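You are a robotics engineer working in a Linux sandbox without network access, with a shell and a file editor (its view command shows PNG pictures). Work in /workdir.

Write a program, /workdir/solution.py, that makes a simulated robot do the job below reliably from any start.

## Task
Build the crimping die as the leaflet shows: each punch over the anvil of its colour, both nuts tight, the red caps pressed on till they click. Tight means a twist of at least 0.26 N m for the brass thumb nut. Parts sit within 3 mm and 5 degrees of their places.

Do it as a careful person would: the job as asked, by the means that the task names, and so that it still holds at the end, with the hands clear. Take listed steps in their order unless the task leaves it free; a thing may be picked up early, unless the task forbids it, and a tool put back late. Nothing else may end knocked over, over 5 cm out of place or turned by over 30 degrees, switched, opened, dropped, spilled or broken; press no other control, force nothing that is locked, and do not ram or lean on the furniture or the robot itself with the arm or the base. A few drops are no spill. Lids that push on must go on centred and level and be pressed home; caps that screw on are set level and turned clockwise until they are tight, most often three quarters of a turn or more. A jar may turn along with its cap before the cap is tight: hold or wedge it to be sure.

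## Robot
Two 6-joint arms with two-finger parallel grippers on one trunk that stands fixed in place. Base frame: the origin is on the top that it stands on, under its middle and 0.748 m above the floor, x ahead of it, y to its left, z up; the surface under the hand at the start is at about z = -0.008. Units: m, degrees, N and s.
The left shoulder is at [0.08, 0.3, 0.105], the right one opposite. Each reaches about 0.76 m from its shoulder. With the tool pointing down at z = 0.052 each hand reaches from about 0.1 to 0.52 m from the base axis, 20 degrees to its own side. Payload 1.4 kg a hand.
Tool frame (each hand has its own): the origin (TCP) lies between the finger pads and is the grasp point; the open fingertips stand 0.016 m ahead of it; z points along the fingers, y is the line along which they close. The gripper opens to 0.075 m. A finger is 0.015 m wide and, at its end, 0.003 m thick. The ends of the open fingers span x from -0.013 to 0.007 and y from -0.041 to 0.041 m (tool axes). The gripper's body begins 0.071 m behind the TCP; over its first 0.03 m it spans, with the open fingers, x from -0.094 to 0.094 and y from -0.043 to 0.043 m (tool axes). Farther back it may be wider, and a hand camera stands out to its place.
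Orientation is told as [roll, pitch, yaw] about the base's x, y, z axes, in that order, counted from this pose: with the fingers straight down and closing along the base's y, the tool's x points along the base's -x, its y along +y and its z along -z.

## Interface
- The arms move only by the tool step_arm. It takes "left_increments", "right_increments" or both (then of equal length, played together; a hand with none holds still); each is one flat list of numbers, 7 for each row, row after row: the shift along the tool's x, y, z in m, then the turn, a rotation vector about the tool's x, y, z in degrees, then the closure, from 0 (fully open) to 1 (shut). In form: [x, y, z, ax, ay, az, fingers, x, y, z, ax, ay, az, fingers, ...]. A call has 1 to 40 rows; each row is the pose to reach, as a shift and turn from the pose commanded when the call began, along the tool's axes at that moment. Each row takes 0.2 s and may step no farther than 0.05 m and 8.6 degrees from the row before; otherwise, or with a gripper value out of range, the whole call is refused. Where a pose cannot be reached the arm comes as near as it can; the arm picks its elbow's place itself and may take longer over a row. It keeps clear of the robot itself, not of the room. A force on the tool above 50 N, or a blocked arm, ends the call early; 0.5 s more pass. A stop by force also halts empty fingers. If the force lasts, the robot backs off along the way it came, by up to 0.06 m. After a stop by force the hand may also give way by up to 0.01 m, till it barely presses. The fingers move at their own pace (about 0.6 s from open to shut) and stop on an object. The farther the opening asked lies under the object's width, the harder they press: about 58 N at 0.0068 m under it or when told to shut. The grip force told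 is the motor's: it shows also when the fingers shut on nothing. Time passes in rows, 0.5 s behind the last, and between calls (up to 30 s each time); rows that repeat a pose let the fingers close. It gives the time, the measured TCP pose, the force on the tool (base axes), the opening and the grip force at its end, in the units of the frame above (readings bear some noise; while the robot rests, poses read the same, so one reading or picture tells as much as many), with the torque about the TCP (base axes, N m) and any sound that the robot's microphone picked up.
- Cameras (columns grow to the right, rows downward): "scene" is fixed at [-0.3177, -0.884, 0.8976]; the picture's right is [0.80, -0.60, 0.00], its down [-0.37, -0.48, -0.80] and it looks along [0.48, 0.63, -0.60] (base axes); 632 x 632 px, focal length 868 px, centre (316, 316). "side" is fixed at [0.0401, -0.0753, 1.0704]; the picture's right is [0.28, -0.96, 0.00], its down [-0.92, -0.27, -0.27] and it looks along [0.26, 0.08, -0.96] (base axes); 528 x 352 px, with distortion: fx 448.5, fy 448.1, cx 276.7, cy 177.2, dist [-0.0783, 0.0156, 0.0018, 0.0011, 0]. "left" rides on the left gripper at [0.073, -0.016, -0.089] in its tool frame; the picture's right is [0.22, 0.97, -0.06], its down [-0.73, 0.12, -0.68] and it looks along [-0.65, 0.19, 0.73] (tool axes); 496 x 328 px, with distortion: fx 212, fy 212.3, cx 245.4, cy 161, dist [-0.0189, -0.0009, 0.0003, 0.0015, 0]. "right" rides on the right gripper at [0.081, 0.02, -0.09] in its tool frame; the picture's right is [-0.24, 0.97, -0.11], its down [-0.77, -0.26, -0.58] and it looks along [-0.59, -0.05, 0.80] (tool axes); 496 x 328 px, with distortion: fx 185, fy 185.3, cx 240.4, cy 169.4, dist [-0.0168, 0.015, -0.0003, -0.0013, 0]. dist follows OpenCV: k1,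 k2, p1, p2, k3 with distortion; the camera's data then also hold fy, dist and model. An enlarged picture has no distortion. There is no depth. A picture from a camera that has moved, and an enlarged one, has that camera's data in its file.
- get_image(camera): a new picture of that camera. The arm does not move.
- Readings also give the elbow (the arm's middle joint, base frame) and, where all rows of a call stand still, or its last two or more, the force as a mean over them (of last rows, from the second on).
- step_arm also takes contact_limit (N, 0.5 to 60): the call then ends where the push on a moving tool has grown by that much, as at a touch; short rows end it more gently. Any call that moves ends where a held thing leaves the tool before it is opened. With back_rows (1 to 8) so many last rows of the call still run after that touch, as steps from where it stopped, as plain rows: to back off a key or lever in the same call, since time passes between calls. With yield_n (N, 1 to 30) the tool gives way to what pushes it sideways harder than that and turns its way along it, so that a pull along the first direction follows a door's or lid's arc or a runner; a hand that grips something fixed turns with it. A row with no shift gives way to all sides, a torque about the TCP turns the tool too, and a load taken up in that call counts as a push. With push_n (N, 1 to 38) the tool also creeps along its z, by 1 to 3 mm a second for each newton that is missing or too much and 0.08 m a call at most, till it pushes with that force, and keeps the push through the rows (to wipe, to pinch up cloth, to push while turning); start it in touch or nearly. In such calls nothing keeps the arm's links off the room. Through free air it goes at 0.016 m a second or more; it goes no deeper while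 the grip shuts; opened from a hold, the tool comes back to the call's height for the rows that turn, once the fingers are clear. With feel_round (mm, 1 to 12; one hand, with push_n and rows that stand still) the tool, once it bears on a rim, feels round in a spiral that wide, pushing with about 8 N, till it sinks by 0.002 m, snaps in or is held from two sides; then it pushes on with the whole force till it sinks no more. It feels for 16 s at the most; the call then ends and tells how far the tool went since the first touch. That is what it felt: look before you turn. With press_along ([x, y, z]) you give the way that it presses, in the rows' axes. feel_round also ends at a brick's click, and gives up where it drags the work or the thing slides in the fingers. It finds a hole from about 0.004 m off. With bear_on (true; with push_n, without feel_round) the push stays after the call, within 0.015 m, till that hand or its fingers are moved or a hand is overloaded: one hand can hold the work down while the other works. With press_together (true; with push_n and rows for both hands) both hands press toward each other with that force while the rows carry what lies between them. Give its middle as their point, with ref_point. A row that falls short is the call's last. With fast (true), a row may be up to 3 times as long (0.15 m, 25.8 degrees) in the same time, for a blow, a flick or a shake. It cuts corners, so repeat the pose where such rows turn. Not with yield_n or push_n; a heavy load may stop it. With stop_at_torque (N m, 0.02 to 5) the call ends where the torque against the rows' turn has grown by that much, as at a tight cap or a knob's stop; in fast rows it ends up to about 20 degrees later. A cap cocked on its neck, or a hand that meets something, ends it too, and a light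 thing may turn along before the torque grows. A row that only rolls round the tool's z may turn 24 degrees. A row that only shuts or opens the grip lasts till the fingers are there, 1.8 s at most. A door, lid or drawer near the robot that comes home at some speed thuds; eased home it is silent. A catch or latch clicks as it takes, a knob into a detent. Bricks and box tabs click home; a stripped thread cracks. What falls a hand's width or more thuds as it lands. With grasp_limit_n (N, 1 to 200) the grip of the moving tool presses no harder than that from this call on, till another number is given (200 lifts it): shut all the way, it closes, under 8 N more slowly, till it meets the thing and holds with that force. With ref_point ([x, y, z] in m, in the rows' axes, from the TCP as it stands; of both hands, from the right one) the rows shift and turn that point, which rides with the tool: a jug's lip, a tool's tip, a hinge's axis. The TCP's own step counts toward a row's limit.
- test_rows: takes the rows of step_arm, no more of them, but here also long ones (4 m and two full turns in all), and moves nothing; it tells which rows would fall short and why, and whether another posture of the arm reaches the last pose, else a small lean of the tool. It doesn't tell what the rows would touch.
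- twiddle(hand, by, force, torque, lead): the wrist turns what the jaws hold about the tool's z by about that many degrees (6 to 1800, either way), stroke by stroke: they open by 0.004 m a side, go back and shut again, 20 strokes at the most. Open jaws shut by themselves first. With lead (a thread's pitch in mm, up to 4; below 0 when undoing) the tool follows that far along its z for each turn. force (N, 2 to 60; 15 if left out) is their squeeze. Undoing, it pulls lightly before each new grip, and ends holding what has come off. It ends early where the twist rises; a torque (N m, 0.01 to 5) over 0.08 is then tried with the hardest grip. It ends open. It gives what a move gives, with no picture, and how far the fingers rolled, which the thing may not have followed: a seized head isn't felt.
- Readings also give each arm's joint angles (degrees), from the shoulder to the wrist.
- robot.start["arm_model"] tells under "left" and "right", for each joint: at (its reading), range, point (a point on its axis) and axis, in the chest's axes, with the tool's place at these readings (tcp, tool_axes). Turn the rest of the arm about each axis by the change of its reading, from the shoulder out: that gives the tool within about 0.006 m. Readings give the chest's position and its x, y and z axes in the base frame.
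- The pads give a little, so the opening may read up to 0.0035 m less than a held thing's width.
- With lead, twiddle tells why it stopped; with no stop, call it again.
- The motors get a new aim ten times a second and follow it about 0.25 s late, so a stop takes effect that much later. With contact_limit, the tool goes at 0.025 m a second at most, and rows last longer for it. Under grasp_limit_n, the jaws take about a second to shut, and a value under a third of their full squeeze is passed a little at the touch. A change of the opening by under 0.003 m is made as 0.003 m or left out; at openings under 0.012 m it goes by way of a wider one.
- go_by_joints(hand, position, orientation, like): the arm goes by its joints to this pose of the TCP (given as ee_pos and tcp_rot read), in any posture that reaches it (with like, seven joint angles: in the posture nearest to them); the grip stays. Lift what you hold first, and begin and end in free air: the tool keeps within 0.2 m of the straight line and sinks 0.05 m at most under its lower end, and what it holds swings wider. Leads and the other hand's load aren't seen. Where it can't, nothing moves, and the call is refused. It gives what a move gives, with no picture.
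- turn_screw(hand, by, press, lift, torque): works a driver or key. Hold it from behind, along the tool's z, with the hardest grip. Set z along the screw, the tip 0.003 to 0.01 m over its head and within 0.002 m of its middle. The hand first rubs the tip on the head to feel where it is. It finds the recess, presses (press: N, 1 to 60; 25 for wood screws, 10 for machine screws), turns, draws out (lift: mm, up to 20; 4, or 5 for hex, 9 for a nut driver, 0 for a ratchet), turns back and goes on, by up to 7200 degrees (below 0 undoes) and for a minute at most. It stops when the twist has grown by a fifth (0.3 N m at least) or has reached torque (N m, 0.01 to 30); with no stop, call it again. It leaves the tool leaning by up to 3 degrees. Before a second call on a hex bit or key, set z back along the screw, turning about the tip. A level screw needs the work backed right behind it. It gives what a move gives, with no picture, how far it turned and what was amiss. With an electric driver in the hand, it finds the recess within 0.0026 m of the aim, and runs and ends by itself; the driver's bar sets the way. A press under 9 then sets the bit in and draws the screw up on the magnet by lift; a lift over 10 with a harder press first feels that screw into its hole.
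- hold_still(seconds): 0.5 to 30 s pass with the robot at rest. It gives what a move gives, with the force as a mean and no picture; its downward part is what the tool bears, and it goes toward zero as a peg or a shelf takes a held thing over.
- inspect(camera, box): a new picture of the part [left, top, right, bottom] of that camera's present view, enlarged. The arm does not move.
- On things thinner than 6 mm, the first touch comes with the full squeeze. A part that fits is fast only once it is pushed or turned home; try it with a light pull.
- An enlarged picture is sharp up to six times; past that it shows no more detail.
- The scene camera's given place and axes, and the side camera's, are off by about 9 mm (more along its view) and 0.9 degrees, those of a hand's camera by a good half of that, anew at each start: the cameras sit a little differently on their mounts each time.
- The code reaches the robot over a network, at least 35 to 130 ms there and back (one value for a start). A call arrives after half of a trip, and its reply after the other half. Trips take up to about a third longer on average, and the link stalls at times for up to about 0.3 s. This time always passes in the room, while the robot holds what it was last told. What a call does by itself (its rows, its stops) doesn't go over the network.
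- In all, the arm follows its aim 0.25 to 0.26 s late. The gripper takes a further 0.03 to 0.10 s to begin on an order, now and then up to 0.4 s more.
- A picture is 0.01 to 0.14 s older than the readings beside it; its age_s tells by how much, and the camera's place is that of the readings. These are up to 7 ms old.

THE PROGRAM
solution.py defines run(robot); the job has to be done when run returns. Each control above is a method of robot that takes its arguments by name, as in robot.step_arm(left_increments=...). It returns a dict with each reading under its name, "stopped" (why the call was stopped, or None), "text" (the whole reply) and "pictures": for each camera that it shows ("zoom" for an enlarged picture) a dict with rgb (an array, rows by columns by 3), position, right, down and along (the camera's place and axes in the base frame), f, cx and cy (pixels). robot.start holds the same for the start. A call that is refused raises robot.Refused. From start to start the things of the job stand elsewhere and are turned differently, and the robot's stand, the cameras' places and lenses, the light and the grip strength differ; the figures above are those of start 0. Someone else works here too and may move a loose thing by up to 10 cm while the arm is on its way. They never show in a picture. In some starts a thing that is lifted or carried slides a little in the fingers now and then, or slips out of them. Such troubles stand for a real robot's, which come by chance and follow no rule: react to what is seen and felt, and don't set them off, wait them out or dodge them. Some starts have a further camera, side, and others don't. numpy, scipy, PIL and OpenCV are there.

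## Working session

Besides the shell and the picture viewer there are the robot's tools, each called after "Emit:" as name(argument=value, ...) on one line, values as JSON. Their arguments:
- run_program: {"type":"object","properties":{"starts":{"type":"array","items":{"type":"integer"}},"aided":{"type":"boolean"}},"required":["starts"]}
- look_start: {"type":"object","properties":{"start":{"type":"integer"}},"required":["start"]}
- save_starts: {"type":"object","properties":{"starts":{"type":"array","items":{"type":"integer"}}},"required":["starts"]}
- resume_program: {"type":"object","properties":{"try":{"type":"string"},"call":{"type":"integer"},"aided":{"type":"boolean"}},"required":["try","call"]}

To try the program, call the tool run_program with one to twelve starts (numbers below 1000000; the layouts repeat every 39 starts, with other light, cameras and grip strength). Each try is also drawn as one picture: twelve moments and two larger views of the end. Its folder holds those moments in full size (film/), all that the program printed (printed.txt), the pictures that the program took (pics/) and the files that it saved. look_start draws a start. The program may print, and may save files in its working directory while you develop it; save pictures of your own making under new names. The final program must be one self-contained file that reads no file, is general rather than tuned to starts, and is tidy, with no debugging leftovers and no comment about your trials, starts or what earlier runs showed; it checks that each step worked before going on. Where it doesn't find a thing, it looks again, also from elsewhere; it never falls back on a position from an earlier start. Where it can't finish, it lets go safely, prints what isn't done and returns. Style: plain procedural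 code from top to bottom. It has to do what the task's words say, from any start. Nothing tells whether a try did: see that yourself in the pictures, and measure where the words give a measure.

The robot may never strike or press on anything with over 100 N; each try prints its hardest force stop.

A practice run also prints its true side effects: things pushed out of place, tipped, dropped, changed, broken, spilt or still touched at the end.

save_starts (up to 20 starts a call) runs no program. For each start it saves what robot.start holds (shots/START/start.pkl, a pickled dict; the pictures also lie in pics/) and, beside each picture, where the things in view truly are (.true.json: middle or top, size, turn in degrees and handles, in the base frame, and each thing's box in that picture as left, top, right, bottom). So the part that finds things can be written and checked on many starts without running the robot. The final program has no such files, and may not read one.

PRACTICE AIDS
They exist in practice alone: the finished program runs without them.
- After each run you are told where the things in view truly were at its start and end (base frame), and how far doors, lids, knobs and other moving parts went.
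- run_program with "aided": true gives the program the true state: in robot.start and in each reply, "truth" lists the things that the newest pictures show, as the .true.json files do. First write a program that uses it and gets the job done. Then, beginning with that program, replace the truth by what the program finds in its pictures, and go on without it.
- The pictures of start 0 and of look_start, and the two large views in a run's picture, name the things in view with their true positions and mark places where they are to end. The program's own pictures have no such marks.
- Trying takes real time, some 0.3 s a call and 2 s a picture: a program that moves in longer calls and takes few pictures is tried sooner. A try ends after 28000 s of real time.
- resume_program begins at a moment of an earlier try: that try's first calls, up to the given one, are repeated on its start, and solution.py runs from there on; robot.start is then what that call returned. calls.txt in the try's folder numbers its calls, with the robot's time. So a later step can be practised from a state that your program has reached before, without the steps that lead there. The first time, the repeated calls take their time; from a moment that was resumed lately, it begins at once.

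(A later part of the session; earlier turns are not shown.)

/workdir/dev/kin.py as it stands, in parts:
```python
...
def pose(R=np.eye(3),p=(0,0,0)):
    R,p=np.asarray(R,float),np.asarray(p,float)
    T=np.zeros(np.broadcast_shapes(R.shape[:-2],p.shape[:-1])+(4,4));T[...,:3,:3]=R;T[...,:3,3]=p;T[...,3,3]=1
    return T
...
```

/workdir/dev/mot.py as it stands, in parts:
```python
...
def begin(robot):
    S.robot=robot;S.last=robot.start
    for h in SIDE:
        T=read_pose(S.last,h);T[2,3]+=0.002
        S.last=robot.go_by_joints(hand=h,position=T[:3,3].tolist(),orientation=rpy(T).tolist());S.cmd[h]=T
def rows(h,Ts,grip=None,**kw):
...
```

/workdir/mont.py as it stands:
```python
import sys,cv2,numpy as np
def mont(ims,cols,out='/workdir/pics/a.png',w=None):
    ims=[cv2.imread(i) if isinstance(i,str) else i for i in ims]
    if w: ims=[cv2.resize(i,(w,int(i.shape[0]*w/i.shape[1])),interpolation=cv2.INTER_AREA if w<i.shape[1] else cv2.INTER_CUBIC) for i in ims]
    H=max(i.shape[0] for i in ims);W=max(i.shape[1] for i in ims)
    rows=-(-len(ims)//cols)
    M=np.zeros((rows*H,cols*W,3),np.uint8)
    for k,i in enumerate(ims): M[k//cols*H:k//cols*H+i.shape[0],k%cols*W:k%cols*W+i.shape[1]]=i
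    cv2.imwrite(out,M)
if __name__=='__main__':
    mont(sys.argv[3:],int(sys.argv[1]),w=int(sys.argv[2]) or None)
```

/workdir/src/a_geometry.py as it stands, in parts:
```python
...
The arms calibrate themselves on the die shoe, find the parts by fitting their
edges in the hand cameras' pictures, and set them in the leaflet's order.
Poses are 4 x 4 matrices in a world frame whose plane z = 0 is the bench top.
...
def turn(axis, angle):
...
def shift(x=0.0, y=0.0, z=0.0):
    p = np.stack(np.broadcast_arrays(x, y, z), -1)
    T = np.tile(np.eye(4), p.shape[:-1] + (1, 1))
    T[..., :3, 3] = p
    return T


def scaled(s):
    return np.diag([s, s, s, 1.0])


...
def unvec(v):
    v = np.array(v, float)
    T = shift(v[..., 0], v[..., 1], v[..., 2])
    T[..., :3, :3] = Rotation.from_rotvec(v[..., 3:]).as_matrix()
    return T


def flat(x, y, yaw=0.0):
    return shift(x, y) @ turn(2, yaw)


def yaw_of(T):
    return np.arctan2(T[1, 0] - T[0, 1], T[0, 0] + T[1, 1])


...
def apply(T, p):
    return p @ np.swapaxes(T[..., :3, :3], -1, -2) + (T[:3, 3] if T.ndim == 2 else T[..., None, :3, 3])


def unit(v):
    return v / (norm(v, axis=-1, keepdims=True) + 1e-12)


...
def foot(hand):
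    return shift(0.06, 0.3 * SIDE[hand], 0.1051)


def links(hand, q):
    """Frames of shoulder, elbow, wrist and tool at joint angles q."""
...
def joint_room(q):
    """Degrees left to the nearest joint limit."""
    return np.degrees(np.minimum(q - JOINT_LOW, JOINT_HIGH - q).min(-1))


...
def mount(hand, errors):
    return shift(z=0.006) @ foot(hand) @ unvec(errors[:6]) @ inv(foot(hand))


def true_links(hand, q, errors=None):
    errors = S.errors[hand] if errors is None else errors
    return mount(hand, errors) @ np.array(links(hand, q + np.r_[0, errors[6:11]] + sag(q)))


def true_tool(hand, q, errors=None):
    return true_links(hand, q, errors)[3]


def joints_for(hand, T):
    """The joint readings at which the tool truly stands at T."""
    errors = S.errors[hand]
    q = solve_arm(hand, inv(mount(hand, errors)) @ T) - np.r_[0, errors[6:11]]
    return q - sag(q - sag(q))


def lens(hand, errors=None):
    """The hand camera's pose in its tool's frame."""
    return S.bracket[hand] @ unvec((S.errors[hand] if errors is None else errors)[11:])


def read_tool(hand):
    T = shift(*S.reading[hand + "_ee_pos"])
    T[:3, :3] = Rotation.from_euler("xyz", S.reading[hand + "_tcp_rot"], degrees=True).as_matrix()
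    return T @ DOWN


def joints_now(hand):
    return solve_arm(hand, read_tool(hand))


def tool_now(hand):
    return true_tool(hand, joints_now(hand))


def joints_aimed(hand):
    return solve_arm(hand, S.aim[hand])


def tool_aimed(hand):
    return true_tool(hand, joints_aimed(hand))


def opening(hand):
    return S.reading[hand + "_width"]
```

View /workdir/pics/a.png

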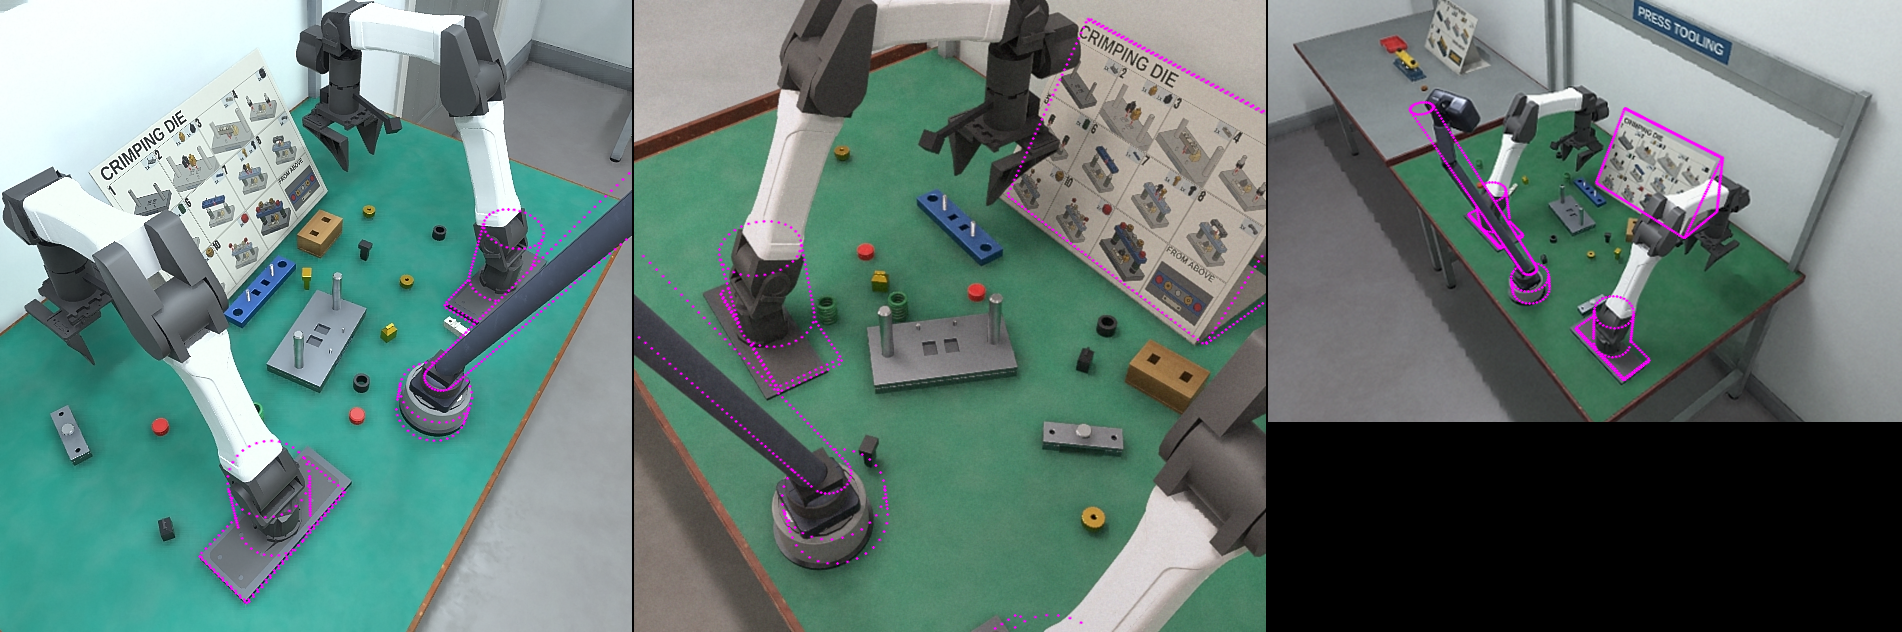

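```bash
cd /workdir/src && cat > b_shapes.py <<'E'


# ---------------------------------------------------------------- shapes

def rect(hx, hy, z, x=0, y=0):
    return np.array([[x - hx, y - hy, z], [x + hx, y - hy, z], [x + hx, y + hy, z], [x - hx, y + hy, z]], float)


def ring(r, z, x=0, y=0):
    a = np.arange(32) * np.pi / 16
    return np.stack([x + 1.003 * r * np.cos(a), y + 1.003 * r * np.sin(a), np.full(32, float(z))], 1)


def box(hx, hy, z0, z1, x=0, y=0, ends=(1, 1)):
    return rect(hx, hy, z0, x, y), rect(hx, hy, z1, x, y), ends


def cone(r0, r1, z0, z1, x=0, y=0, ends=(1, 1)):
    return ring(r0, z0, x, y), ring(r1, z1, x, y), ends


def both(make):
    return make(-1) + make(1)


def shape(solids, rims=(), step=1.0, wire=0.0):
    """Edge samples, hull planes and collision blocks of convex solids with holes' rims.

    A solid is its lower and upper polygon and whether each shows as an edge.
    With wire, the rims are the middle lines of wire of that radius.
    """
    edges, hulls, blocks = [], [], []
    up = np.array([0, 0, 1.0])
    for low, high, ends in solids:
        low2, high2 = np.roll(low, -1, 0), np.roll(high, -1, 0)
        side = unit(np.cross(high2 - low, high - low2))
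        corners, normals = np.vstack([low, high]) / 1000, np.vstack([side, up, -up])
        hulls.append(np.c_[normals, (corners @ normals.T).max(0)])
        half = np.ptp(corners, axis=0) / 2
        blocks.append((shift(*corners.min(0) + half), half, half[0] * (len(low) > 4)))
        for i in range(len(low)):
            edges += [(low[i], low2[i], side[i], -up, True, 0)] * ends[0]
            edges += [(high[i], high2[i], side[i], up, True, 0)] * ends[1]
            edges += [(low[i], high[i], side[i], side[i - 1], len(low) == 4, 0)]
    for rim in rims:
        edges += [(a, b, up, up, True, w) for w in {wire, -wire} for a, b in zip(rim, np.roll(rim, -1, 0))]
    a, b, n1, n2, sharp, thick = (np.array(column) for column in zip(*edges))
    count = np.maximum(1, np.round(norm(b - a, axis=1) / step)).astype(int)
    k = np.repeat(np.arange(len(count)), count)
    t = np.concatenate([(np.arange(n) + 0.5) / n for n in count])
    corners = [np.vstack(solid[:2]) / 1000 for solid in solids]
    lowest, highest = np.vstack(corners).min(0), np.vstack(corners).max(0)
    return SimpleNamespace(
        points=(a[k] + (b - a)[k] * t[:, None]) / 1000, steps=((b - a) / count[:, None])[k] / 1000,
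        n1=n1[k], n2=n2[k], sharp=sharp[k], wire=thick[k] / 1000, hulls=hulls, blocks=blocks,
        corners=corners, rims=[rim / 1000 for rim in rims], middle=(lowest + highest) / 2,
        size=highest - lowest, radius=norm(np.vstack(corners) - (lowest + highest) / 2, axis=1).max())


PILLAR, POCKET, STUD, PIN, PIN_ROW = 68, 14, 36, 24, -34
PINS = both(lambda g: [cone(2.45, 2.45, 20, 28, g * PIN, PIN_ROW), cone(2.45, 1.35, 28, 29, g * PIN, PIN_ROW, (0, 1))])
SHAPES = {
    "shoe": shape([box(89.8, 47.85, 0, 20)] + PINS
                  + both(lambda g: [cone(7.96, 7.96, 20, 98.3, g * PILLAR),
                                    cone(7.96, 6, 98.3, 100.4, g * PILLAR, ends=(0, 1))]),
                  both(lambda g: [rect(8.9, 11.85, 20, g * POCKET)]), 2),
    "anvil": shape([box(8, 11, 0, 22), (rect(8, 11, 22), rect(2.5, 7, 28.5), (0, 1)),
                    box(2.5, 7, 28.5, 32, ends=(0, 1))]),
    "guide": shape([box(32, 7, 0, 14)] + both(lambda g: [box(1, 7, 14, 18, g * x) for x in (9.5, 18.5)]),
                   both(lambda g: [ring(3.15, 14, g * PIN)])),
    "collar": shape([cone(13, 13, 0, 18)], [ring(8.55, 18)]),
    "spring": shape([cone(13.25, 13.25, 4, 28, ends=(0, 0))], [ring(11.16, 31.7), ring(11.16, 2.2)], wire=2.2),
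    "plate": shape([box(83.9, 19.9, 0, 16)] + both(lambda g: [cone(2.7, 2.7, 16, 42, g * STUD)]),
                   both(lambda g: [ring(8.8, 16, g * PILLAR), rect(5.8, 7.8, 16, g * POCKET)]), 1.5),
    "punch": shape([(rect(3.8, 5.4, 0), rect(5, 7, 8), (1, 0)), box(5, 7, 8, 31, ends=(0, 0)),
                    box(7.9, 10.9, 31, 41)]),
    "bridge": shape([box(45.9, 13.9, 10, 18), cone(8.5, 8.5, 24, 28)] + both(lambda g: [box(9.9, 13.9, 0, 10, g * STUD)]),
                    both(lambda g: [ring(3.7, 18, g * STUD)])),
    "nut": shape([cone(6.5, 6.5, 0, 6), cone(12.1, 12.1, 6, 18)], [ring(3.45, 18)]),
    "cap": shape([cone(12, 12, 0, 12), cone(12, 10, 12, 14, ends=(0, 1))]),
}
SHAPES["spring"].blocks = [(shift(z=0.017), np.array([0.0134, 0.0134, 0.017]), 0.0134)]


@lru_cache(maxsize=None)
def fingers(gap_mm):
    """The two fingers in the tool's frame; only their outlines show."""
    solids = []
    for g in (-1, 1):
        cuts = [rect((6.05 - back) / 2, (outer - inner) / 2, z, (6.05 + back) / 2, g * (gap_mm + outer + inner) / 2)
                for z, back, inner, outer in ((-59.2, -70.2, 3.7, 27.5), (-12, -29.7, 0.7, 7.7), (14.8, -5.9, -0.17, 2.9))]
        solids += [(cuts[0], cuts[1], (0, 0)), (cuts[1], cuts[2], (0, 1))]
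    both_fingers = shape(solids)
    both_fingers.sharp[:] = False
    return both_fingers
E
cat > c_vision.py <<'E'


# ---------------------------------------------------------------- pictures and edge fitting

def camera_pose(data):
    T = shift(*data["position"])
    T[:3, :3] = Rotation.from_matrix(np.array([data["right"], data["down"], data["along"]]).T).as_matrix()
    return T


def take_picture(hand, window):
    """An undistorted picture of a window of the hand camera, with the arm's readings."""
    data = S.robot.inspect(camera=hand, box=[int(round(v)) for v in window])["pictures"]["zoom"]
    return SimpleNamespace(hand=hand, q=joints_now(hand), gap=opening(hand), rgb=data["rgb"], f=data["f"],
                           centre=np.array([data["cx"], data["cy"]]) - 0.5,
                           size=np.array(data["rgb"].shape[1::-1]), maps={})


def picture_of(hand, points, margin):
    """A picture just wide enough for these points and a margin, or None if they are out of view."""
    data = S.robot.start["pictures"][hand]
    size = np.array(data["rgb"].shape[1::-1])
    P = apply(inv(tool_now(hand) @ lens(hand)), points)
    depth = np.maximum(P[:, 2:], 0.02)
    u, pad = P[:, :2] / depth * data["f"] + [data["cx"], data["cy"]], margin / depth * data["f"]
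    low, high = np.maximum((u - pad).min(0), 0), np.minimum((u + pad).max(0), size)
    if (high - low < 12).any():
        return None
    half = size * np.clip(((high - low) / size).max(), 1 / 6, 1) / 2
    middle = np.clip((low + high) / 2, half, size - half)
    return take_picture(hand, np.r_[middle - half, middle + half])


def eye(pic):
    return true_tool(pic.hand, pic.q) @ lens(pic.hand)


def project(pic, P):
    return P[..., :2] / np.maximum(P[..., 2:], 1e-3) * pic.f + pic.centre


def on_plane(pic, u, z):
    """Where the rays of pixels u meet the level plane at height z."""
    C = eye(pic)
    rays = np.concatenate([(u - pic.centre) / pic.f, np.ones_like(u[..., :1])], -1) @ C[:3, :3].T
    return C[:3, 3] + rays * ((z - C[2, 3]) / np.minimum(rays[..., 2:], -1e-3))


def inside(pic, u, border=3):
    return ((u > border) & (u < pic.size - 1 - border)).all(-1)


def sample(image, u):
    u = u.astype(np.float32)
    return cv2.remap(image, u[..., 0], u[..., 1], cv2.INTER_LINEAR, borderMode=cv2.BORDER_REPLICATE)


def log_image(pic):
    if "log" not in pic.maps:
        pic.maps["log"] = np.log(cv2.GaussianBlur(pic.rgb.astype(np.float32), (0, 0), 0.7) + 40)
    return pic.maps["log"]


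def edge_maps(pic, level):
    """How clearly an edge of each of twelve directions runs through each pixel."""
    if level not in pic.maps:
        image = log_image(pic)
        for _ in range(level):
            image = cv2.pyrDown(image)
        gx, gy = cv2.Sobel(image, -1, 1, 0) / 8, cv2.Sobel(image, -1, 0, 1) / 8
        xx, xy, yy = (gx * gx).sum(2), (gx * gy).sum(2), (gy * gy).sum(2)
        angles = np.arange(12, dtype=np.float32) * np.float32(np.pi / 12)
        g = [np.sqrt(abs(xx * c * c + 2 * xy * c * s + yy * s * s)) for c, s in zip(np.cos(angles), np.sin(angles))]
        maps = [np.maximum(g[i] - 1.5 * g[i - 6] - 0.004, 0) / (g[i] + 0.04) for i in range(12)]
        pic.maps[level] = np.pad([cv2.GaussianBlur(m, (0, 0), 0.6) for m in maps], ((0, 0), (1, 1), (1, 1)))
    return pic.maps[level]


def hidden(hulls, viewpoint, points, grow):
    """Which points lie behind or in any of the convex hulls."""
    result = np.zeros(len(points), bool)
    for hull in hulls:
        rate = (points - viewpoint) @ hull[:, :3].T
        entering = rate < 0
        t = (hull[:, 3] + grow - hull[:, :3] @ viewpoint) / np.where(entering, rate - 1e-12, rate + 1e-12)
        result |= np.where(entering, t, 0).max(1, initial=0) < np.where(entering, 1, t).min(1, initial=1)
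    return result


def edge_points(form, T, idx):
    p = form.points[idx]
    if form.wire.any():
        p = p + form.wire[idx, None] * unit(np.cross(form.steps[idx], p - inv(T)[:3, 3]))
    return p


def visible(form, T, screens=()):
    """The edge samples that show, for a shape at T in the camera's frame."""
    viewpoint = inv(T)[:3, 3]
    v = unit(viewpoint - form.points)
    a, b = (v * form.n1).sum(1), (v * form.n2).sum(1)
    idx = np.flatnonzero(np.where(form.sharp, np.maximum(a, b) > 0.03, a * b < 0))
    idx = idx[~hidden(form.hulls, viewpoint, edge_points(form, T, idx), -1e-4)]
    for other, place, grow in screens:
        idx = idx[~hidden(other.hulls, inv(place)[:3, 3], apply(inv(place) @ T, edge_points(form, T, idx)), grow)]
    return idx


def finger_screen(pic, grow=0.0008):
    return fingers(round(pic.gap * 2000) / 2), inv(lens(pic.hand)), grow


def outline(pic, form, T, idx):
    """Edge samples in space and in the picture, with their normals and lengths there."""
    P = apply(T, edge_points(form, T, idx))
    u = project(pic, P)
    along = project(pic, P + form.steps[idx] @ T[:3, :3].T) - u
    return P, u, unit(along)[:, ::-1] * [1, -1], norm(along, axis=1)


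def slide_search(pic, form, T, reach, level, screens=()):
    """Slides the shape over the picture by up to reach pixels; gives the best score and pose."""
    maps, k = edge_maps(pic, level), 2 ** level
    steps = np.arange(-int(reach / k + 1), int(reach / k + 1) + 1)
    idx = visible(form, T, screens)
    if len(idx) < 12:
        return 0.0, T
    P, u, normal, length = outline(pic, form, T, idx[::len(idx) // 250 + 1])
    weight = length * P[:, 2] ** 2 / norm(P, axis=1)
    direction = np.round(np.arctan2(normal[:, 1], normal[:, 0]) * 12 / np.pi).astype(int) % 12
    cell = np.round(u / k).astype(int) + 1
    x = np.clip(cell[:, :1] + steps, 0, maps.shape[2] - 1)
    y = np.clip(cell[:, 1:] + steps, 0, maps.shape[1] - 1)
    scores = np.tensordot((weight / weight.sum()).astype(np.float32),
                          maps[direction[:, None, None], y[:, :, None], x[:, None, :]], 1)
    row, column = np.unravel_index(scores.argmax(), scores.shape)
    middle = P.mean(0)
    moved = middle + np.array([steps[column], steps[row], 0]) * k / pic.f * middle[2]
    return float(scores[row, column]), unvec(np.r_[0, 0, 0, np.cross(unit(middle), unit(moved))]) @ T


def edge_offsets(pic, u, normal, reach):
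    """How far along each normal the likeliest edge lies, and how much it counts."""
    s = np.arange(-np.ceil(reach) - 2, np.ceil(reach) + 3)
    profile = sample(log_image(pic), u[:, None] + normal[:, None] * s[:, None])
    slope = norm(np.exp(profile[:, 2:]) - np.exp(profile[:, :-2]), axis=2)
    a, b, c = slope[:, :-2], slope[:, 1:-1], slope[:, 2:]
    contrast = norm(profile[:, 3:-1] - profile[:, 1:-3], axis=2) / 2 * ((b >= a) & (b > c))
    best = np.arange(len(u)), (contrast / (contrast + 0.08) * np.exp(-(s[2:-2] / reach) ** 2)).argmax(1)
    offset = s[2:-2][best[1]] + np.clip((a - c)[best] / np.minimum(2 * (a - 2 * b + c)[best], -1e-6), -0.5, 0.5)
    weight = contrast[best] ** 2 / (contrast[best] ** 2 + 0.025 ** 2)
    return offset, weight * inside(pic, u + normal * offset[:, None])


def fit_edges(pic, form, T, reach, screens=(), spread=(0.02,) * 3 + (0.2,) * 3):
    """Draws the shape onto the picture's edges. Gives its pose, how well that is
    pinned down (info) and the share of its edges that were found (quality)."""
    start, prior = T, np.diag(1 / np.square(spread))
    for n, r in enumerate([r for r in reach * 0.75 ** np.arange(12) if r > 2.5] + [2.5] * 3):
        if n % 2 == 0:
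            idx = visible(form, T, screens)
        P, u, normal, length = outline(pic, form, T, idx)
        length = np.minimum(length / 8, 1) * inside(pic, u)
        if np.count_nonzero(length) < 12:
            return SimpleNamespace(T=start, info=prior, quality=0.0, shown=0.0)
        offset, weight = edge_offsets(pic, u, normal, r)
        G = np.c_[normal, -(normal * P[:, :2]).sum(1) / P[:, 2]] * pic.f / P[:, 2:] @ T[:3, :3]
        J, drift, step = np.c_[G, np.cross(form.points[idx], G)], vec(inv(start) @ T), np.zeros(6)
        for _ in range(4):
            w = length * weight / (1 + ((offset - J @ step) / (0.35 * r)) ** 2) ** 2
            info = (J.T * w) @ J + prior
            step = np.linalg.solve(info, (J.T * w) @ offset - prior @ drift)
        T = T @ unvec(step)
    found = (length * weight * (abs(offset - J @ step) < 1.2)).sum()
    return SimpleNamespace(T=T, info=info, quality=found / length.sum(),
                           shown=np.count_nonzero(length) / max(len(visible(form, T)), 1))
E
cat > d_motion.py <<'E'


# ---------------------------------------------------------------- keeping clear

def upright_block(x, y, hx, hy, height, rounding=0.0):
    return shift(x, y, height / 2), np.array([hx, hy, height / 2]), rounding


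def robot_blocks():
    """The robot's mast and the feet of its arms, as (pose, half size, rounding)."""
    blocks = [upright_block(0, 0, 0.062, 0.062, 0.065, 0.062), upright_block(0, 0, 0.05, 0.05, 0.12, 0.05),
              (shift(-0.11, 0, 0.39) @ turn(1, -0.36), np.array([0.034, 0.034, 0.32]), 0.034)]
    for hand in SIDE:
        x, y = (mount(hand, S.errors[hand]) @ foot(hand))[:2, 3]
        blocks += [upright_block(x, y, 0.046, 0.101, 0.01), upright_block(x, y, 0.042, 0.042, 0.07, 0.04),
                   (shift(x, y, 0.115), np.array([0.058, 0.058, 0.045]), 0.058)]
    return blocks


def blocks_of(thing):
    return [(thing.pose @ shift(*T[:3, 3] * (thing.scale - 1)) @ T, half * thing.scale, rounding * thing.scale)
            for T, half, rounding in SHAPES[thing.kind].blocks]


def obstacles(hand, but=(), other_arm=True):
    """All that this hand has to keep clear of."""
    blocks = robot_blocks() + S.unexplored
    for thing in S.things:
        if not any(thing is other for other in (*but, *S.held.values())):
            blocks += blocks_of(thing)
    if other_arm:
        other = OTHER[hand]
        centres, radii = arm_balls(other, joints_aimed(other)[None], opening(other))
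        blocks += [(shift(*c), np.full(3, r + 0.015), r + 0.015) for c, r in zip(centres[0], radii) if r > 0.017]
        blocks.append((tool_aimed(other) @ shift(-0.04, 0, -0.035), np.array([0.07, 0.08, 0.07]), 0.03))
    return blocks


@lru_cache(maxsize=None)
def gripper_balls(gap_mm):
    """Balls (x, y, z, radius) that cover the fingers and the gripper's body."""
    balls = []
    for z in (15.5, 11, 6, 0, -6, -12, -20, -28, -38, -48, -58):
        back, thick = np.interp(z, [-58, -44, 16], [-94, -61, -5]), np.interp(z, [-58, -12, 16], [25, 7.5, 3])
        for x in np.linspace(6.5, back, int((6.5 - back) / (7 if z > -15 else 12)) + 2):
            balls += [(x, g * (gap_mm / 2 + y), z, 0) for g in (-1, 1) for y in (0, thick)]
    balls += [(x, y, -77, 15) for x in np.linspace(-82, -5, 6) for y in np.linspace(-32, 32, 5)]
    balls += [(-44, 0, z, 33) for z in (-108, -138, -166)] + [(-78, 0, -102, 16)]
    return np.array(balls) / 1000


def arm_balls(hand, qs, gap):
    """Centres and radii of the balls that cover an arm, for each of the postures qs."""
    shoulder, elbow, wrist, tool = true_links(hand, qs)
    camera = apply(lens(hand), np.array([0, 0, -0.013]))
    balls = np.vstack([gripper_balls(round(gap * 1000)), np.r_[camera, 0.019],
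                       np.linspace([0, 0, -0.115, 0.009], np.r_[camera, 0.009], 6)])
    parts, radii = [apply(tool, balls[:, :3])], [balls[:, 3]]
    parts.append(apply(wrist, np.array([[0, 0, 0], [0.06, 0, -WRIST]])))
    radii.append([0.048, 0.043])
    for a, b, shares in ((elbow, wrist, (0, 0.2, 0.4, 0.6, 0.8)), (shoulder, elbow, (0.5, 0.75))):
        parts.append(np.stack([a[:, :3, 3] + t * (b - a)[:, :3, 3] for t in shares], 1))
        radii.append([0.05] * len(shares))
    return np.concatenate(parts, 1), np.concatenate(radii)


def distance_to(blocks, points, radii, most=0.03):
    """For each row of points, the least gap between its balls and the blocks, up to most."""
    gaps = np.full(len(points), most)
    low, high = (points - radii[:, None]).min(1) - most, (points + radii[:, None]).max(1) + most
    for T, half, rounding in blocks:
        span = abs(T[:3, :3]) @ half
        near = np.flatnonzero(((low < T[:3, 3] + span) & (high > T[:3, 3] - span)).all(1))
        if len(near):
            d = abs((points[near] - T[:3, 3]) @ T[:3, :3]) - half + [rounding, rounding, 0]
            across = np.hypot(np.maximum(d[..., 0], 0), np.maximum(d[..., 1], 0)) - rounding
            across += np.minimum(np.maximum(d[..., 0], d[..., 1]), 0)
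            gap = np.hypot(np.maximum(across, 0), np.maximum(d[..., 2], 0))
            gap += np.minimum(np.maximum(across, d[..., 2]), 0)
            gaps[near] = np.minimum(gaps[near], (gap - radii).min(1))
    return gaps


def clearance(hand, qs, blocks, gap, load=None):
    """The least gap between the arm, with the points of its load, and the blocks or the bench."""
    points, radii = arm_balls(hand, qs, gap)
    points, radii = points[:, :-2], radii[:-2]
    if load is not None:
        points = np.concatenate([points, apply(true_tool(hand, qs), load)], 1)
        radii = np.r_[radii, np.zeros(len(load))]
    return np.minimum(distance_to(blocks, points, radii), (points[..., 2] - radii).min(1))


def load_of(hand):
    """Points of the held part in the tool's frame."""
    thing = S.held[hand]
    return None if thing is None else apply(S.in_hand[hand], SHAPES[thing.kind].points[::6] * thing.scale)


# ---------------------------------------------------------------- moving

def play(hand, aims, **options):
    """Moves through tool poses as the robot reads them. False if the robot stopped on the way."""
    aims = np.array(aims)
    while len(aims):
        rows = vec(inv(S.aim[hand]) @ aims[:40])
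        rows[:, 3:] = np.degrees(rows[:, 3:])
        n = int(np.argmax(np.r_[norm(rows[:, 3:], axis=1) > 150, True]))
        rows = np.c_[rows[:n], np.full(n, S.closure[hand])]
        S.reading = S.robot.step_arm(**{hand + "_increments": rows.ravel().tolist()}, **options)
        S.aim[hand], aims = aims[n - 1], aims[n:]
        if S.reading["stopped"]:
            S.stop = S.reading["stopped"]
            take_aim(hand)
            return False
    return True


def take_aim(hand):
    """Makes the pose where the tool stands the commanded one."""
    S.aim[hand] = read_tool(hand)
    try:
        S.reading = S.robot.go_by_joints(hand=hand, position=list(S.reading[hand + "_ee_pos"]),
                                         orientation=list(S.reading[hand + "_tcp_rot"]))
    except S.robot.Refused:
        pass


def joint_line(hand, q0, q1, step=0.04, angle=7.5):
    """Postures from q0 to q1, no more than a row's shift and turn apart."""
    fine = links(hand, np.linspace(q0, q1, 21))[3]
    rate = vec(inv(fine[:-1]) @ fine[1:]) * 20
    n = int(max(norm(rate[:, :3], axis=1).max() / step, np.degrees(norm(rate[:, 3:], axis=1).max()) / angle)) + 1
    return np.linspace(q0, q1, n + 1)[1:]


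def tool_line(A, B, step, angle=6.0):
    """Tool poses on the straight way from A to B."""
    way = vec(inv(A) @ B)
    n = int(max(norm(way[:3]) / step, np.degrees(norm(way[3:])) / angle)) + 1
    return A @ unvec(np.linspace(0, 1, n + 1)[1:, None] * way)


def follow(hand, poses, **options):
    """Moves the true tool through these poses."""
    qs = joints_for(hand, np.array(poses))
    if joint_room(qs).min() < -3:
        return False
    return play(hand, links(hand, np.clip(qs, JOINT_LOW, JOINT_HIGH))[3], **options)


def glide(hand, T, step=0.012, **options):
    return follow(hand, tool_line(tool_aimed(hand), T, step), **options)


def set_fingers(hand, gap):
    S.closure[hand] = float(np.clip(1 - gap / 0.075, 0, 1))
    return play(hand, [S.aim[hand]] * 2)


def raised(hand, q, by):
    """The posture that has the tool higher, leaning outward as far as that needs."""
    higher = joints_for(hand, shift(z=by) @ true_tool(hand, q))
    return np.clip(higher, JOINT_LOW + 0.02, JOINT_HIGH - 0.02) if higher[2] > 0 else q


def folded(swing, roll=0.0):
    return np.r_[swing, np.radians([-22, 92, 76, 0]), roll]


def find_way(hand, q0, q1, blocks):
    """Postures that lead from q0 to q1 clear of everything, or None."""
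    gap, load = max(opening(hand), 0.075 * (1 - S.closure[hand])), load_of(hand)
    ends = clearance(hand, np.array([q0, q1]), blocks, gap, load)
    routes = [[]]
    for by in (0.03, 0.07, 0.13):
        a, b = raised(hand, q0, by), raised(hand, q1, by)
        routes += [[raised(hand, (q0 + q1) / 2, by)], [a], [b], [a, b]]
    for by in (0.0, 0.05, 0.13):
        a, b = raised(hand, q0, by), raised(hand, q1, by)
        routes += [[a, folded(q0[0], q0[5]), folded(q1[0], q1[5]), b], [a, folded(q0[0]), folded(q1[0]), b],
                   [a, folded(0, q0[5]), folded(0, q1[5]), b]]
    for route in routes:
        stops = [q0, *route, q1]
        fine = np.vstack([joint_line(hand, a, b, 0.01, 3) for a, b in zip(stops, stops[1:])])
        gone = np.arange(len(fine)) * 0.002
        wanted = np.minimum(0.014, np.minimum(ends[0] + gone, ends[1] + gone[::-1]) - 0.001)
        if (clearance(hand, fine, blocks, gap, load) >= wanted).all():
            return np.vstack([joint_line(hand, a, b) for a, b in zip(stops, stops[1:])])
    return None


def travel(hand, q):
    """Goes to the posture q round whatever is in the way."""
    way = find_way(hand, joints_aimed(hand), q, obstacles(hand))
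    if way is None:
        return False
    last = way[-2] if len(way) > 1 else joints_aimed(hand)
    return play(hand, links(hand, np.vstack([way[:-1], q + 0.3 * (last - q), q]))[3])


def park(hand):
    """Folds the arm out of the other's way."""
    q = folded(SIDE[hand] * 0.5)
    return abs(joints_aimed(hand) - q).max() < 0.01 or travel(hand, q)
E
cat > e_calibrate.py <<'E'


# ---------------------------------------------------------------- calibration

def note_sighting(pic, fit, mark):
    """Keeps a fitted pose for the calibration; mark numbers what was seen, -1 is the fingers."""
    T = scaled(1 / norm(fit.T[:3, 0])) @ fit.T
    tool = inv(fit.T) @ inv(lens(pic.hand))
    R, p = tool[:3, :3], tool[:3, 3]
    lever = np.block([[R, np.cross(p, R.T).T], [0 * R, R]])
    play_in_joints = np.diag(np.square([0.0004] * 3 + [0.0018] * 3)) * (1 if mark >= 0 else 0.3)
    spread = 0.5 * inv(fit.info) + lever @ play_in_joints @ lever.T
    S.sightings.append(SimpleNamespace(hand=pic.hand, q=pic.q, T=T, mark=mark, whiten=inv(np.linalg.cholesky(spread))))


def new_mark(pose):
    S.marks = np.vstack([S.marks, [pose[0, 3], pose[1, 3], yaw_of(pose)]])
    return len(S.marks) - 1


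def adjust():
    """Fits the arms' errors, the parts' scale and the marks' places to all sightings."""
    hands, qs, seen, mark, whiten = (np.array([getattr(s, key) for s in S.sightings])
                                     for key in ("hand", "q", "T", "mark", "whiten"))
    n = len(ERROR_SPREAD)
    unseen, first = inv(seen), 2 * n + 1

    def misses(x):
        expected = np.empty_like(seen)
        for k, hand in enumerate(SIDE):
            mine, errors = hands == hand, x[k * n:k * n + n]
            T = inv(true_tool(hand, qs[mine], errors)) @ flat(*x[first:].reshape(-1, 3)[mark[mine]].T)
            T[mark[mine] < 0] = np.eye(4)
            expected[mine] = inv(lens(hand, errors)) @ T
        expected[mark >= 0, :3, 3] /= 1 + x[2 * n]
        return (whiten @ vec(unseen @ expected)[..., None])[..., 0]

    x = np.r_[S.errors["left"], S.errors["right"], S.scale - 1, S.marks.ravel()]
    stiffness = np.r_[1 / np.r_[ERROR_SPREAD, ERROR_SPREAD, 0.05] ** 2, np.zeros(S.marks.size)]
    for tolerance in (300, 60, 20, 8, 4, 4):
        r = misses(x)
        J = np.zeros(r.shape + x.shape)
        for i in range(first):
            J[..., i] = (misses(x + 1e-6 * (np.arange(len(x)) == i)) - r) / 1e-6
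        for i in range(3):
            moved = x.copy()
            moved[first + i::3] += 1e-6
            J[np.arange(len(r)), :, first + 3 * np.maximum(mark, 0) + i] = (misses(moved) - r) / 1e-6
        w = np.repeat(1 / (1 + (r ** 2).sum(1) / tolerance ** 2), 6)
        J = J.reshape(-1, len(x))
        x = x - np.linalg.solve((J.T * w) @ J + np.diag(stiffness + 1), (J.T * w) @ r.ravel() + stiffness * x)
    S.errors = {"left": x[:n], "right": x[n:2 * n]}
    S.scale, S.marks = 1 + x[2 * n], x[first:].reshape(-1, 3)
    return norm(misses(x), axis=1)


def postures_seeing(hand, point, near, far, count=6000):
    """Random postures whose camera has the point well in view, clear of the fingers."""
    qs = S.random.uniform(JOINT_LOW + 0.05, JOINT_HIGH - 0.05, (count, 6))
    toward = point[:2] - foot(hand)[:2, 3]
    qs[:, 0] = np.arctan2(toward[1], toward[0]) + S.random.uniform(-1.2, 1.2, count)
    qs[:, 1], qs[:, 4] = S.random.uniform(-0.6, 1.2, count), qs[:, 4] * 0.55
    qs[:, 3] = S.random.uniform(0.2, 1.5, count)
    qs[:, 2] = np.pi - qs[:, 1] - qs[:, 3] - S.random.uniform(-0.2, 1.0, count)
    C = true_tool(hand, qs) @ lens(hand)
    x, y, z = (inv(C) @ np.r_[point, 1]).T[:3]
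    good = (z > near) & (z < far) & (abs(x) < 0.6 * z) & (y < -0.05 * z) & (y > -0.5 * z)
    return qs[good & (joint_room(qs) > 3) & (C[:, 2, 3] - point[2] > 0.4 * z)]


def in_plain_view(hand, q, point, blocks):
    camera = (true_tool(hand, q) @ lens(hand))[:3, 3]
    return distance_to(blocks, np.linspace(camera, point, 25)[None], np.zeros(25))[0] > 0.015


def calibrate(hand):
    """Looks at the shoe from many sides with this hand. Gives the pictures and fits."""
    shoe, form, views = S.shoe, SHAPES["shoe"], []
    far = max(0.36, norm(shoe.pose[:2, 3] - foot(hand)[:2, 3]) - 0.22)
    for roll in list(np.linspace(-1.9, 1.9, 9)) * 2:
        if len(views) >= 9:
            break
        middle = apply(shoe.pose, np.array([0, 0, 0.04]))
        qs = postures_seeing(hand, middle, 0.15, far)
        qs = qs[np.argsort(abs(qs[:, 5] - roll) + S.random.uniform(0, 0.5, len(qs)))][:150]
        qs = qs[clearance(hand, qs, obstacles(hand), opening(hand)) > 0.015]
        if not any(in_plain_view(hand, q, middle, robot_blocks()) and travel(hand, q) for q in qs[:30]):
            continue
        doubt = 0.04 if len(views) < 4 else 0.015
        pic = picture_of(hand, apply(shoe.pose, np.vstack(form.corners)), doubt / 2)
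        if pic is None:
            continue
        screens = [finger_screen(pic, 0.003)]
        guesses = inv(eye(pic)) @ shoe.pose @ turn(2, np.radians([-8, -4, 0, 4, 8])) @ scaled(S.scale)
        T = max((slide_search(pic, form, T, doubt * pic.f / T[2, 3], 2, screens) for T in guesses), key=lambda r: r[0])[1]
        fit = fit_edges(pic, form, fit_edges(pic, form, T, 14, screens, [0.01] * 6).T, 6, screens)
        if fit.quality > 0.6 and fit.shown > 0.5:
            views.append((pic, fit))
            note_sighting(pic, fit, 0)
            adjust()
            shoe.pose, shoe.scale = flat(*S.marks[0]), S.scale
    return views


def sight_fingers(hand):
    """Adds where the camera sees its own fingertips to the calibration."""
    for gap in (0.04, 0.075):
        set_fingers(hand, gap)
        tips = np.array([[0, g * gap / 2, z] for g in (-1, 1) for z in (0.016, -0.025)])
        pic = picture_of(hand, apply(tool_now(hand), tips), 0.012)
        form, T, _ = finger_screen(pic)
        fit = fit_edges(pic, form, slide_search(pic, form, T, 16, 1)[1], 6, (), [0.005] * 3 + [0.02] * 3)
        if fit.quality > 0.6:
            note_sighting(pic, fit, -1)
E
cat > ../dev/cover.py <<'E'
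import glob,pickle,sys
sys.path.insert(0,'/workdir')
exec(''.join(open(f).read() for f in sorted(glob.glob('/workdir/src/[a-e]_*.py'))))
from mont import mont
st=pickle.load(open('/workdir/shots/1/start.pkl','rb'));S.reading=st;S.errors={h:np.zeros(17) for h in SIDE}
S.bracket={h:inv(read_tool(h))@camera_pose(st['pictures'][h]) for h in SIDE}
print(np.degrees(joints_now('left')),st['left_joint angles'])
X,Y=np.meshgrid(np.arange(.7,-.3,-.004),np.arange(.9,-.9,-.004),indexing='ij');P=np.stack([X,Y,X*0+.01],-1).reshape(-1,3)
cnt=np.zeros(len(P))
for h in SIDE:
  for sg,sw in ((1,np.arange(-62,130,31)),(-1,np.arange(-47,130,31))):
    for a in sw:
        q=np.radians([a*SIDE[h],0,82,85,-sg*SIDE[h]*14,sg*SIDE[h]*112])
        T=true_tool(h,q);C=T@lens(h);c=apply(inv(C),P);u=c[:,:2]/c[:,2:]*225
        ok=(c[:,2]>0)&(abs(u[:,0])<238)&(u[:,1]>-154)&(u[:,1]<50)&(norm(c,axis=1)<.55)
        ok[ok]&=~hidden(fingers(75).hulls,lens(h)[:3,3],apply(inv(T),P[ok]),.002);cnt+=ok
        if h=='left': print(sg,a,T[:3,3].round(2),C[:3,3].round(2),C[:3,2].round(2),clearance(h,q[None],robot_blocks(),.075).round(3))
im=cv2.applyColorMap((np.minimum(cnt,6)*42).astype(np.uint8).reshape(X.shape),cv2.COLORMAP_JET)
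for y in (.3,-.3):
    for r in (.09,.55): cv2.circle(im,(int((.9-y)/.004),160),int(r/.004),(255,255,255))
cv2.imwrite('/workdir/pics/a.png',im)
E
python3 ../dev/cover.py
```

```text
[-0.37565333 25.77765851 75.80388989 80.41709817 -0.21310573  0.37542709] [0.4, 25.8, 0.0, 75.8, 80.4, 89.8, 0.4]
1 -62 [ 0.14 -0.02  0.25] [ 0.11 -0.06  0.36] [ 0.29  0.37 -0.88] [0.03]
1 -31 [0.29 0.07 0.25] [0.29 0.02 0.36] [ 0.06  0.46 -0.88] [0.03]
1 0 [0.38 0.22 0.25] [0.4  0.18 0.36] [-0.19  0.43 -0.88] [0.03]
1 31 [0.38 0.4  0.25] [0.41 0.37 0.36] [-0.38  0.27 -0.88] [0.03]
1 62 [0.28 0.55 0.25] [0.33 0.54 0.36] [-0.47  0.03 -0.88] [0.03]
1 93 [0.12 0.62 0.25] [0.16 0.65 0.36] [-0.42 -0.21 -0.88] [0.03]
1 124 [-0.05  0.61  0.25] [-0.03  0.65  0.36] [-0.25 -0.4  -0.88] [0.03]
-1 -47 [0.34 0.12 0.25] [0.37 0.16 0.36] [-0.36 -0.37 -0.86] [0.03]
-1 -16 [0.39 0.29 0.25] [0.4  0.34 0.36] [-0.12 -0.5  -0.86] [0.03]
-1 15 [0.35 0.46 0.25] [0.33 0.51 0.36] [ 0.16 -0.49 -0.86] [0.03]
-1 46 [0.23 0.59 0.25] [0.18 0.62 0.36] [ 0.39 -0.34 -0.86] [0.03]
-1 77 [0.05 0.63 0.25] [0.   0.64 0.36] [ 0.5  -0.09 -0.86] [0.03]
-1 108 [-0.11  0.58  0.25] [-0.16  0.56  0.36] [ 0.48  0.18 -0.86] [0.03]
```

View /workdir/pics/a.png

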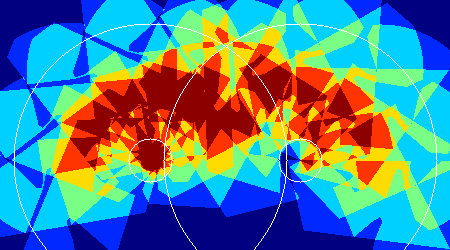

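```bash
cd /workdir/src && cat > f_survey.py <<'E'


# ---------------------------------------------------------------- finding things

def wide_picture(hand):
    """What the hand camera sees beyond its fingers, pieced together from enlarged pictures."""
    data = S.robot.start["pictures"][hand]
    height, width = data["rgb"].shape[:2]
    zoom = 8 / 3
    size = (np.array([width, 0.655 * height]) * zoom).astype(int)
    f, centre = data["f"] * zoom, np.array([data["cx"], data["cy"]]) * zoom
    total = np.zeros((size[1], size[0], 4), np.float32)
    for top in (0, 0.28 * height):
        for left in np.linspace(0, width - width / zoom, 3):
            pic = take_picture(hand, [left, top, left + width / zoom, top + height / zoom])
            k = f / pic.f
            fade = np.outer(*[np.bartlett(n + 2)[1:-1] for n in pic.size[::-1]]).astype(np.float32)
            tile = cv2.warpAffine(np.dstack([pic.rgb, fade]), np.c_[k * np.eye(2), centre - k * pic.centre],
                                  tuple(size.tolist()), flags=cv2.INTER_CUBIC, borderMode=cv2.BORDER_REPLICATE)
            weight = tile[..., 3:] ** 4
            total += np.dstack([tile[..., :3] * weight, weight])
    pic.rgb = np.clip(total[..., :3] / total[..., 3:] + 0.5, 0, 255).astype(np.uint8)
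    pic.f, pic.centre, pic.size = f, centre, size
    return pic


def sweep(hand):
    """Wide pictures of all the bench round this arm."""
    pictures, side = [], SIDE[hand]
    park(OTHER[hand])
    for facing, swings in ((1, np.arange(-62, 130, 31)), (-1, np.arange(108, -60, -31))):
        for swing in swings:
            if travel(hand, np.radians([swing * side, 0, 82, 85, -14 * facing * side, 112 * facing * side])):
                pictures.append(wide_picture(hand))
    return pictures


def begin(robot):
    S.__dict__.clear()
    S.robot, S.reading, S.random = robot, robot.start, np.random.default_rng(0)
    S.errors = {hand: np.zeros(len(ERROR_SPREAD)) for hand in SIDE}
    S.bracket = {hand: inv(read_tool(hand)) @ camera_pose(robot.start["pictures"][hand]) for hand in SIDE}
    S.aim, S.in_hand, S.closure, S.held = {}, {}, dict.fromkeys(SIDE, 0.0), dict.fromkeys(SIDE)
    S.scale, S.sightings, S.marks, S.things = 1.0, [], np.zeros((0, 3)), []
    # Until the bench has been seen, the arms stay high over it, and higher still over its far side.
    S.unexplored = [upright_block(0, 0, 2, 2, 0.11), upright_block(1.48, 0, 1, 2, 0.16), upright_block(1.54, 0, 1, 2, 0.3)]
    for hand in SIDE:
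        take_aim(hand)
        play(hand, links(hand, joint_line(hand, joints_aimed(hand), folded(0)))[3])
E
cd .. && cat > build.py <<'E'
"""build.py [devmain.py] : concatenates src/*.py (+ a dev main) into solution.py"""
import glob,sys
s=''.join(open(f).read() for f in sorted(glob.glob('/workdir/src/[a-z]_*.py')))
open('/workdir/dev/sol.py','w').write(s)
for a in sys.argv[1:]: s+='\n\n'+open(a).read()
open('/workdir/solution.py','w').write(s)
compile(s,'solution.py','exec')
E
cat > dev/m_sweep.py <<'E'
def run(robot):
    import pickle,time
    begin(robot);t0=time.time()
    pics=sweep('left')+sweep('right')
    t=[t for t in robot.start['truth'] if t['name']=='die shoe'][0]
    S.shoe=SimpleNamespace(kind='shoe',pose=flat(*t['centre'][:2],np.radians(t['yaw'])),scale=1.0);S.things=[S.shoe];new_mark(S.shoe.pose)
    V=[]
    for h in ('right','left'):
        park(OTHER[h]);V+=calibrate(h);park(h);sight_fingers(h)
    r=adjust()
    print(len(pics),len(V),len(r),'res %.1f %.1f'%(np.median(r),r.max()),'s %.4f %.4f'%(S.scale,t['size'][0]/.18),round(time.time()-t0),round(time.process_time()))
    for p,f in V: p.maps={}
    d={k:v for k,v in S.__dict__.items() if k!='robot'}
    pickle.dump(dict(S=d,start=robot.start,pics=pics,V=V),open('data.pkl','wb'))
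E
python3 build.py dev/m_sweep.py
```

```text
(no output)
```

Emit:
run_program(starts=[17], aided=true)

```text
start 17: the program crashed; ended at 191 s after 242 calls; force stops 0; side effects: none; picture: runs/007_start17/film.png
truly, at the start (base frame, m): die shoe middle [0.004, -0.468, 0.043], turned 9.0 degrees; black anvil middle [0.282, 0.045, 0.009], turned 77.0 degrees; black punch middle [0.402, -0.273, 0.014], turned -173.0 degrees; gold anvil middle [0.027, 0.088, 0.009], turned 142.0 degrees; gold punch middle [0.253, -0.478, 0.014], turned 72.0 degrees; white terminal guide middle [0.509, -0.45, 0.002], turned -23.0 degrees; stop collar middle [0.221, -0.356, 0.002], turned 124.0 degrees; green die spring middle [0.369, -0.085, 0.01], turned 90.0 degrees; stop collar middle [0.216, -0.224, 0.002], turned 161.0 degrees; green die spring middle [0.309, 0.001, 0.01], turned -79.0 degrees; blue punch plate middle [0.306, -0.316, 0.014], turned -73.0 degrees; clamp bridge middle [0.36, 0.088, 0.007], turned 125.0 degrees; brass thumb nut middle [0.307, -0.607, 0.002], turned -21.0 degrees; red pillar cap middle [0.261, -0.552, 0.0], turned -35.0 degrees; brass thumb nut middle [0.292, 0.123, 0.002], turned 109.0 degrees; red pillar cap middle [0.091, -0.091, 0.0], turned 44.0 degrees
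truly, at the end (base frame, m): die shoe middle [0.004, -0.468, 0.043], turned 9.0 degrees; black anvil middle [0.282, 0.045, 0.009], turned 77.0 degrees; black punch middle [0.402, -0.273, 0.014], turned -173.0 degrees; gold anvil middle [0.027, 0.088, 0.009], turned 142.0 degrees; gold punch middle [0.253, -0.478, 0.014], turned 72.0 degrees; white terminal guide middle [0.509, -0.45, 0.002], turned -23.0 degrees; stop collar middle [0.221, -0.356, 0.002], turned 124.0 degrees; green die spring middle [0.369, -0.085, 0.01], turned 90.0 degrees; stop collar middle [0.216, -0.224, 0.002], turned 161.0 degrees; green die spring middle [0.309, 0.001, 0.01], turned -79.0 degrees; blue punch plate middle [0.306, -0.316, 0.014], turned -73.0 degrees; clamp bridge middle [0.36, 0.088, 0.007], turned 125.0 degrees; brass thumb nut middle [0.307, -0.607, 0.002], turned -21.0 degrees; red pillar cap middle [0.261, -0.552, 0.0], turned -35.0 degrees; brass thumb nut middle [0.292, 0.123, 0.002], turned 109.0 degrees; red pillar cap middle [0.091, -0.091, 0.0], turned 44.0 degrees
Traceback (most recent call last):
  File "solution.py", line 834, in run
    park(OTHER[h]);V+=calibrate(h);park(h);sight_fingers(h)
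                      ~~~~~~~~~^^^
  File "solution.py", line 747, in calibrate
    if not any(in_plain_view(hand, q, middle, robot_blocks()) and travel(hand, q) for q in qs[:30]):
           ~~~^^^^^^^^^^^^^^^^^^^^^^^^^^^^^^^^^^^^^^^^^^^^^^^^^^^^^^^^^^^^^^^^^^^^^^^^^^^^^^^^^^^^^
  File "solution.py", line 747, in <genexpr>
    if not any(in_plain_view(hand, q, middle, robot_blocks()) and travel(hand, q) for q in qs[:30]):
                                                                  ~~~~~~^^^^^^^^^
  File "solution.py", line 654, in travel
    return play(hand, links(hand, np.vstack([way[:-1], q + 0.3 * (last - q), q]))[3])
  File "solution.py", line 565, in play
    S.reading = S.robot.step_arm(**{hand + "_increments": rows.ravel().tolist()}, **options)
                ~~~~~~~~~~~~~~~~^^^^^^^^^^^^^^^^^^^^^^^^^^^^^^^^^^^^^^^^^^^^^^^^^^^^^^^^^^^^
Refused: row 1 steps farther than a row can; nothing moved
```

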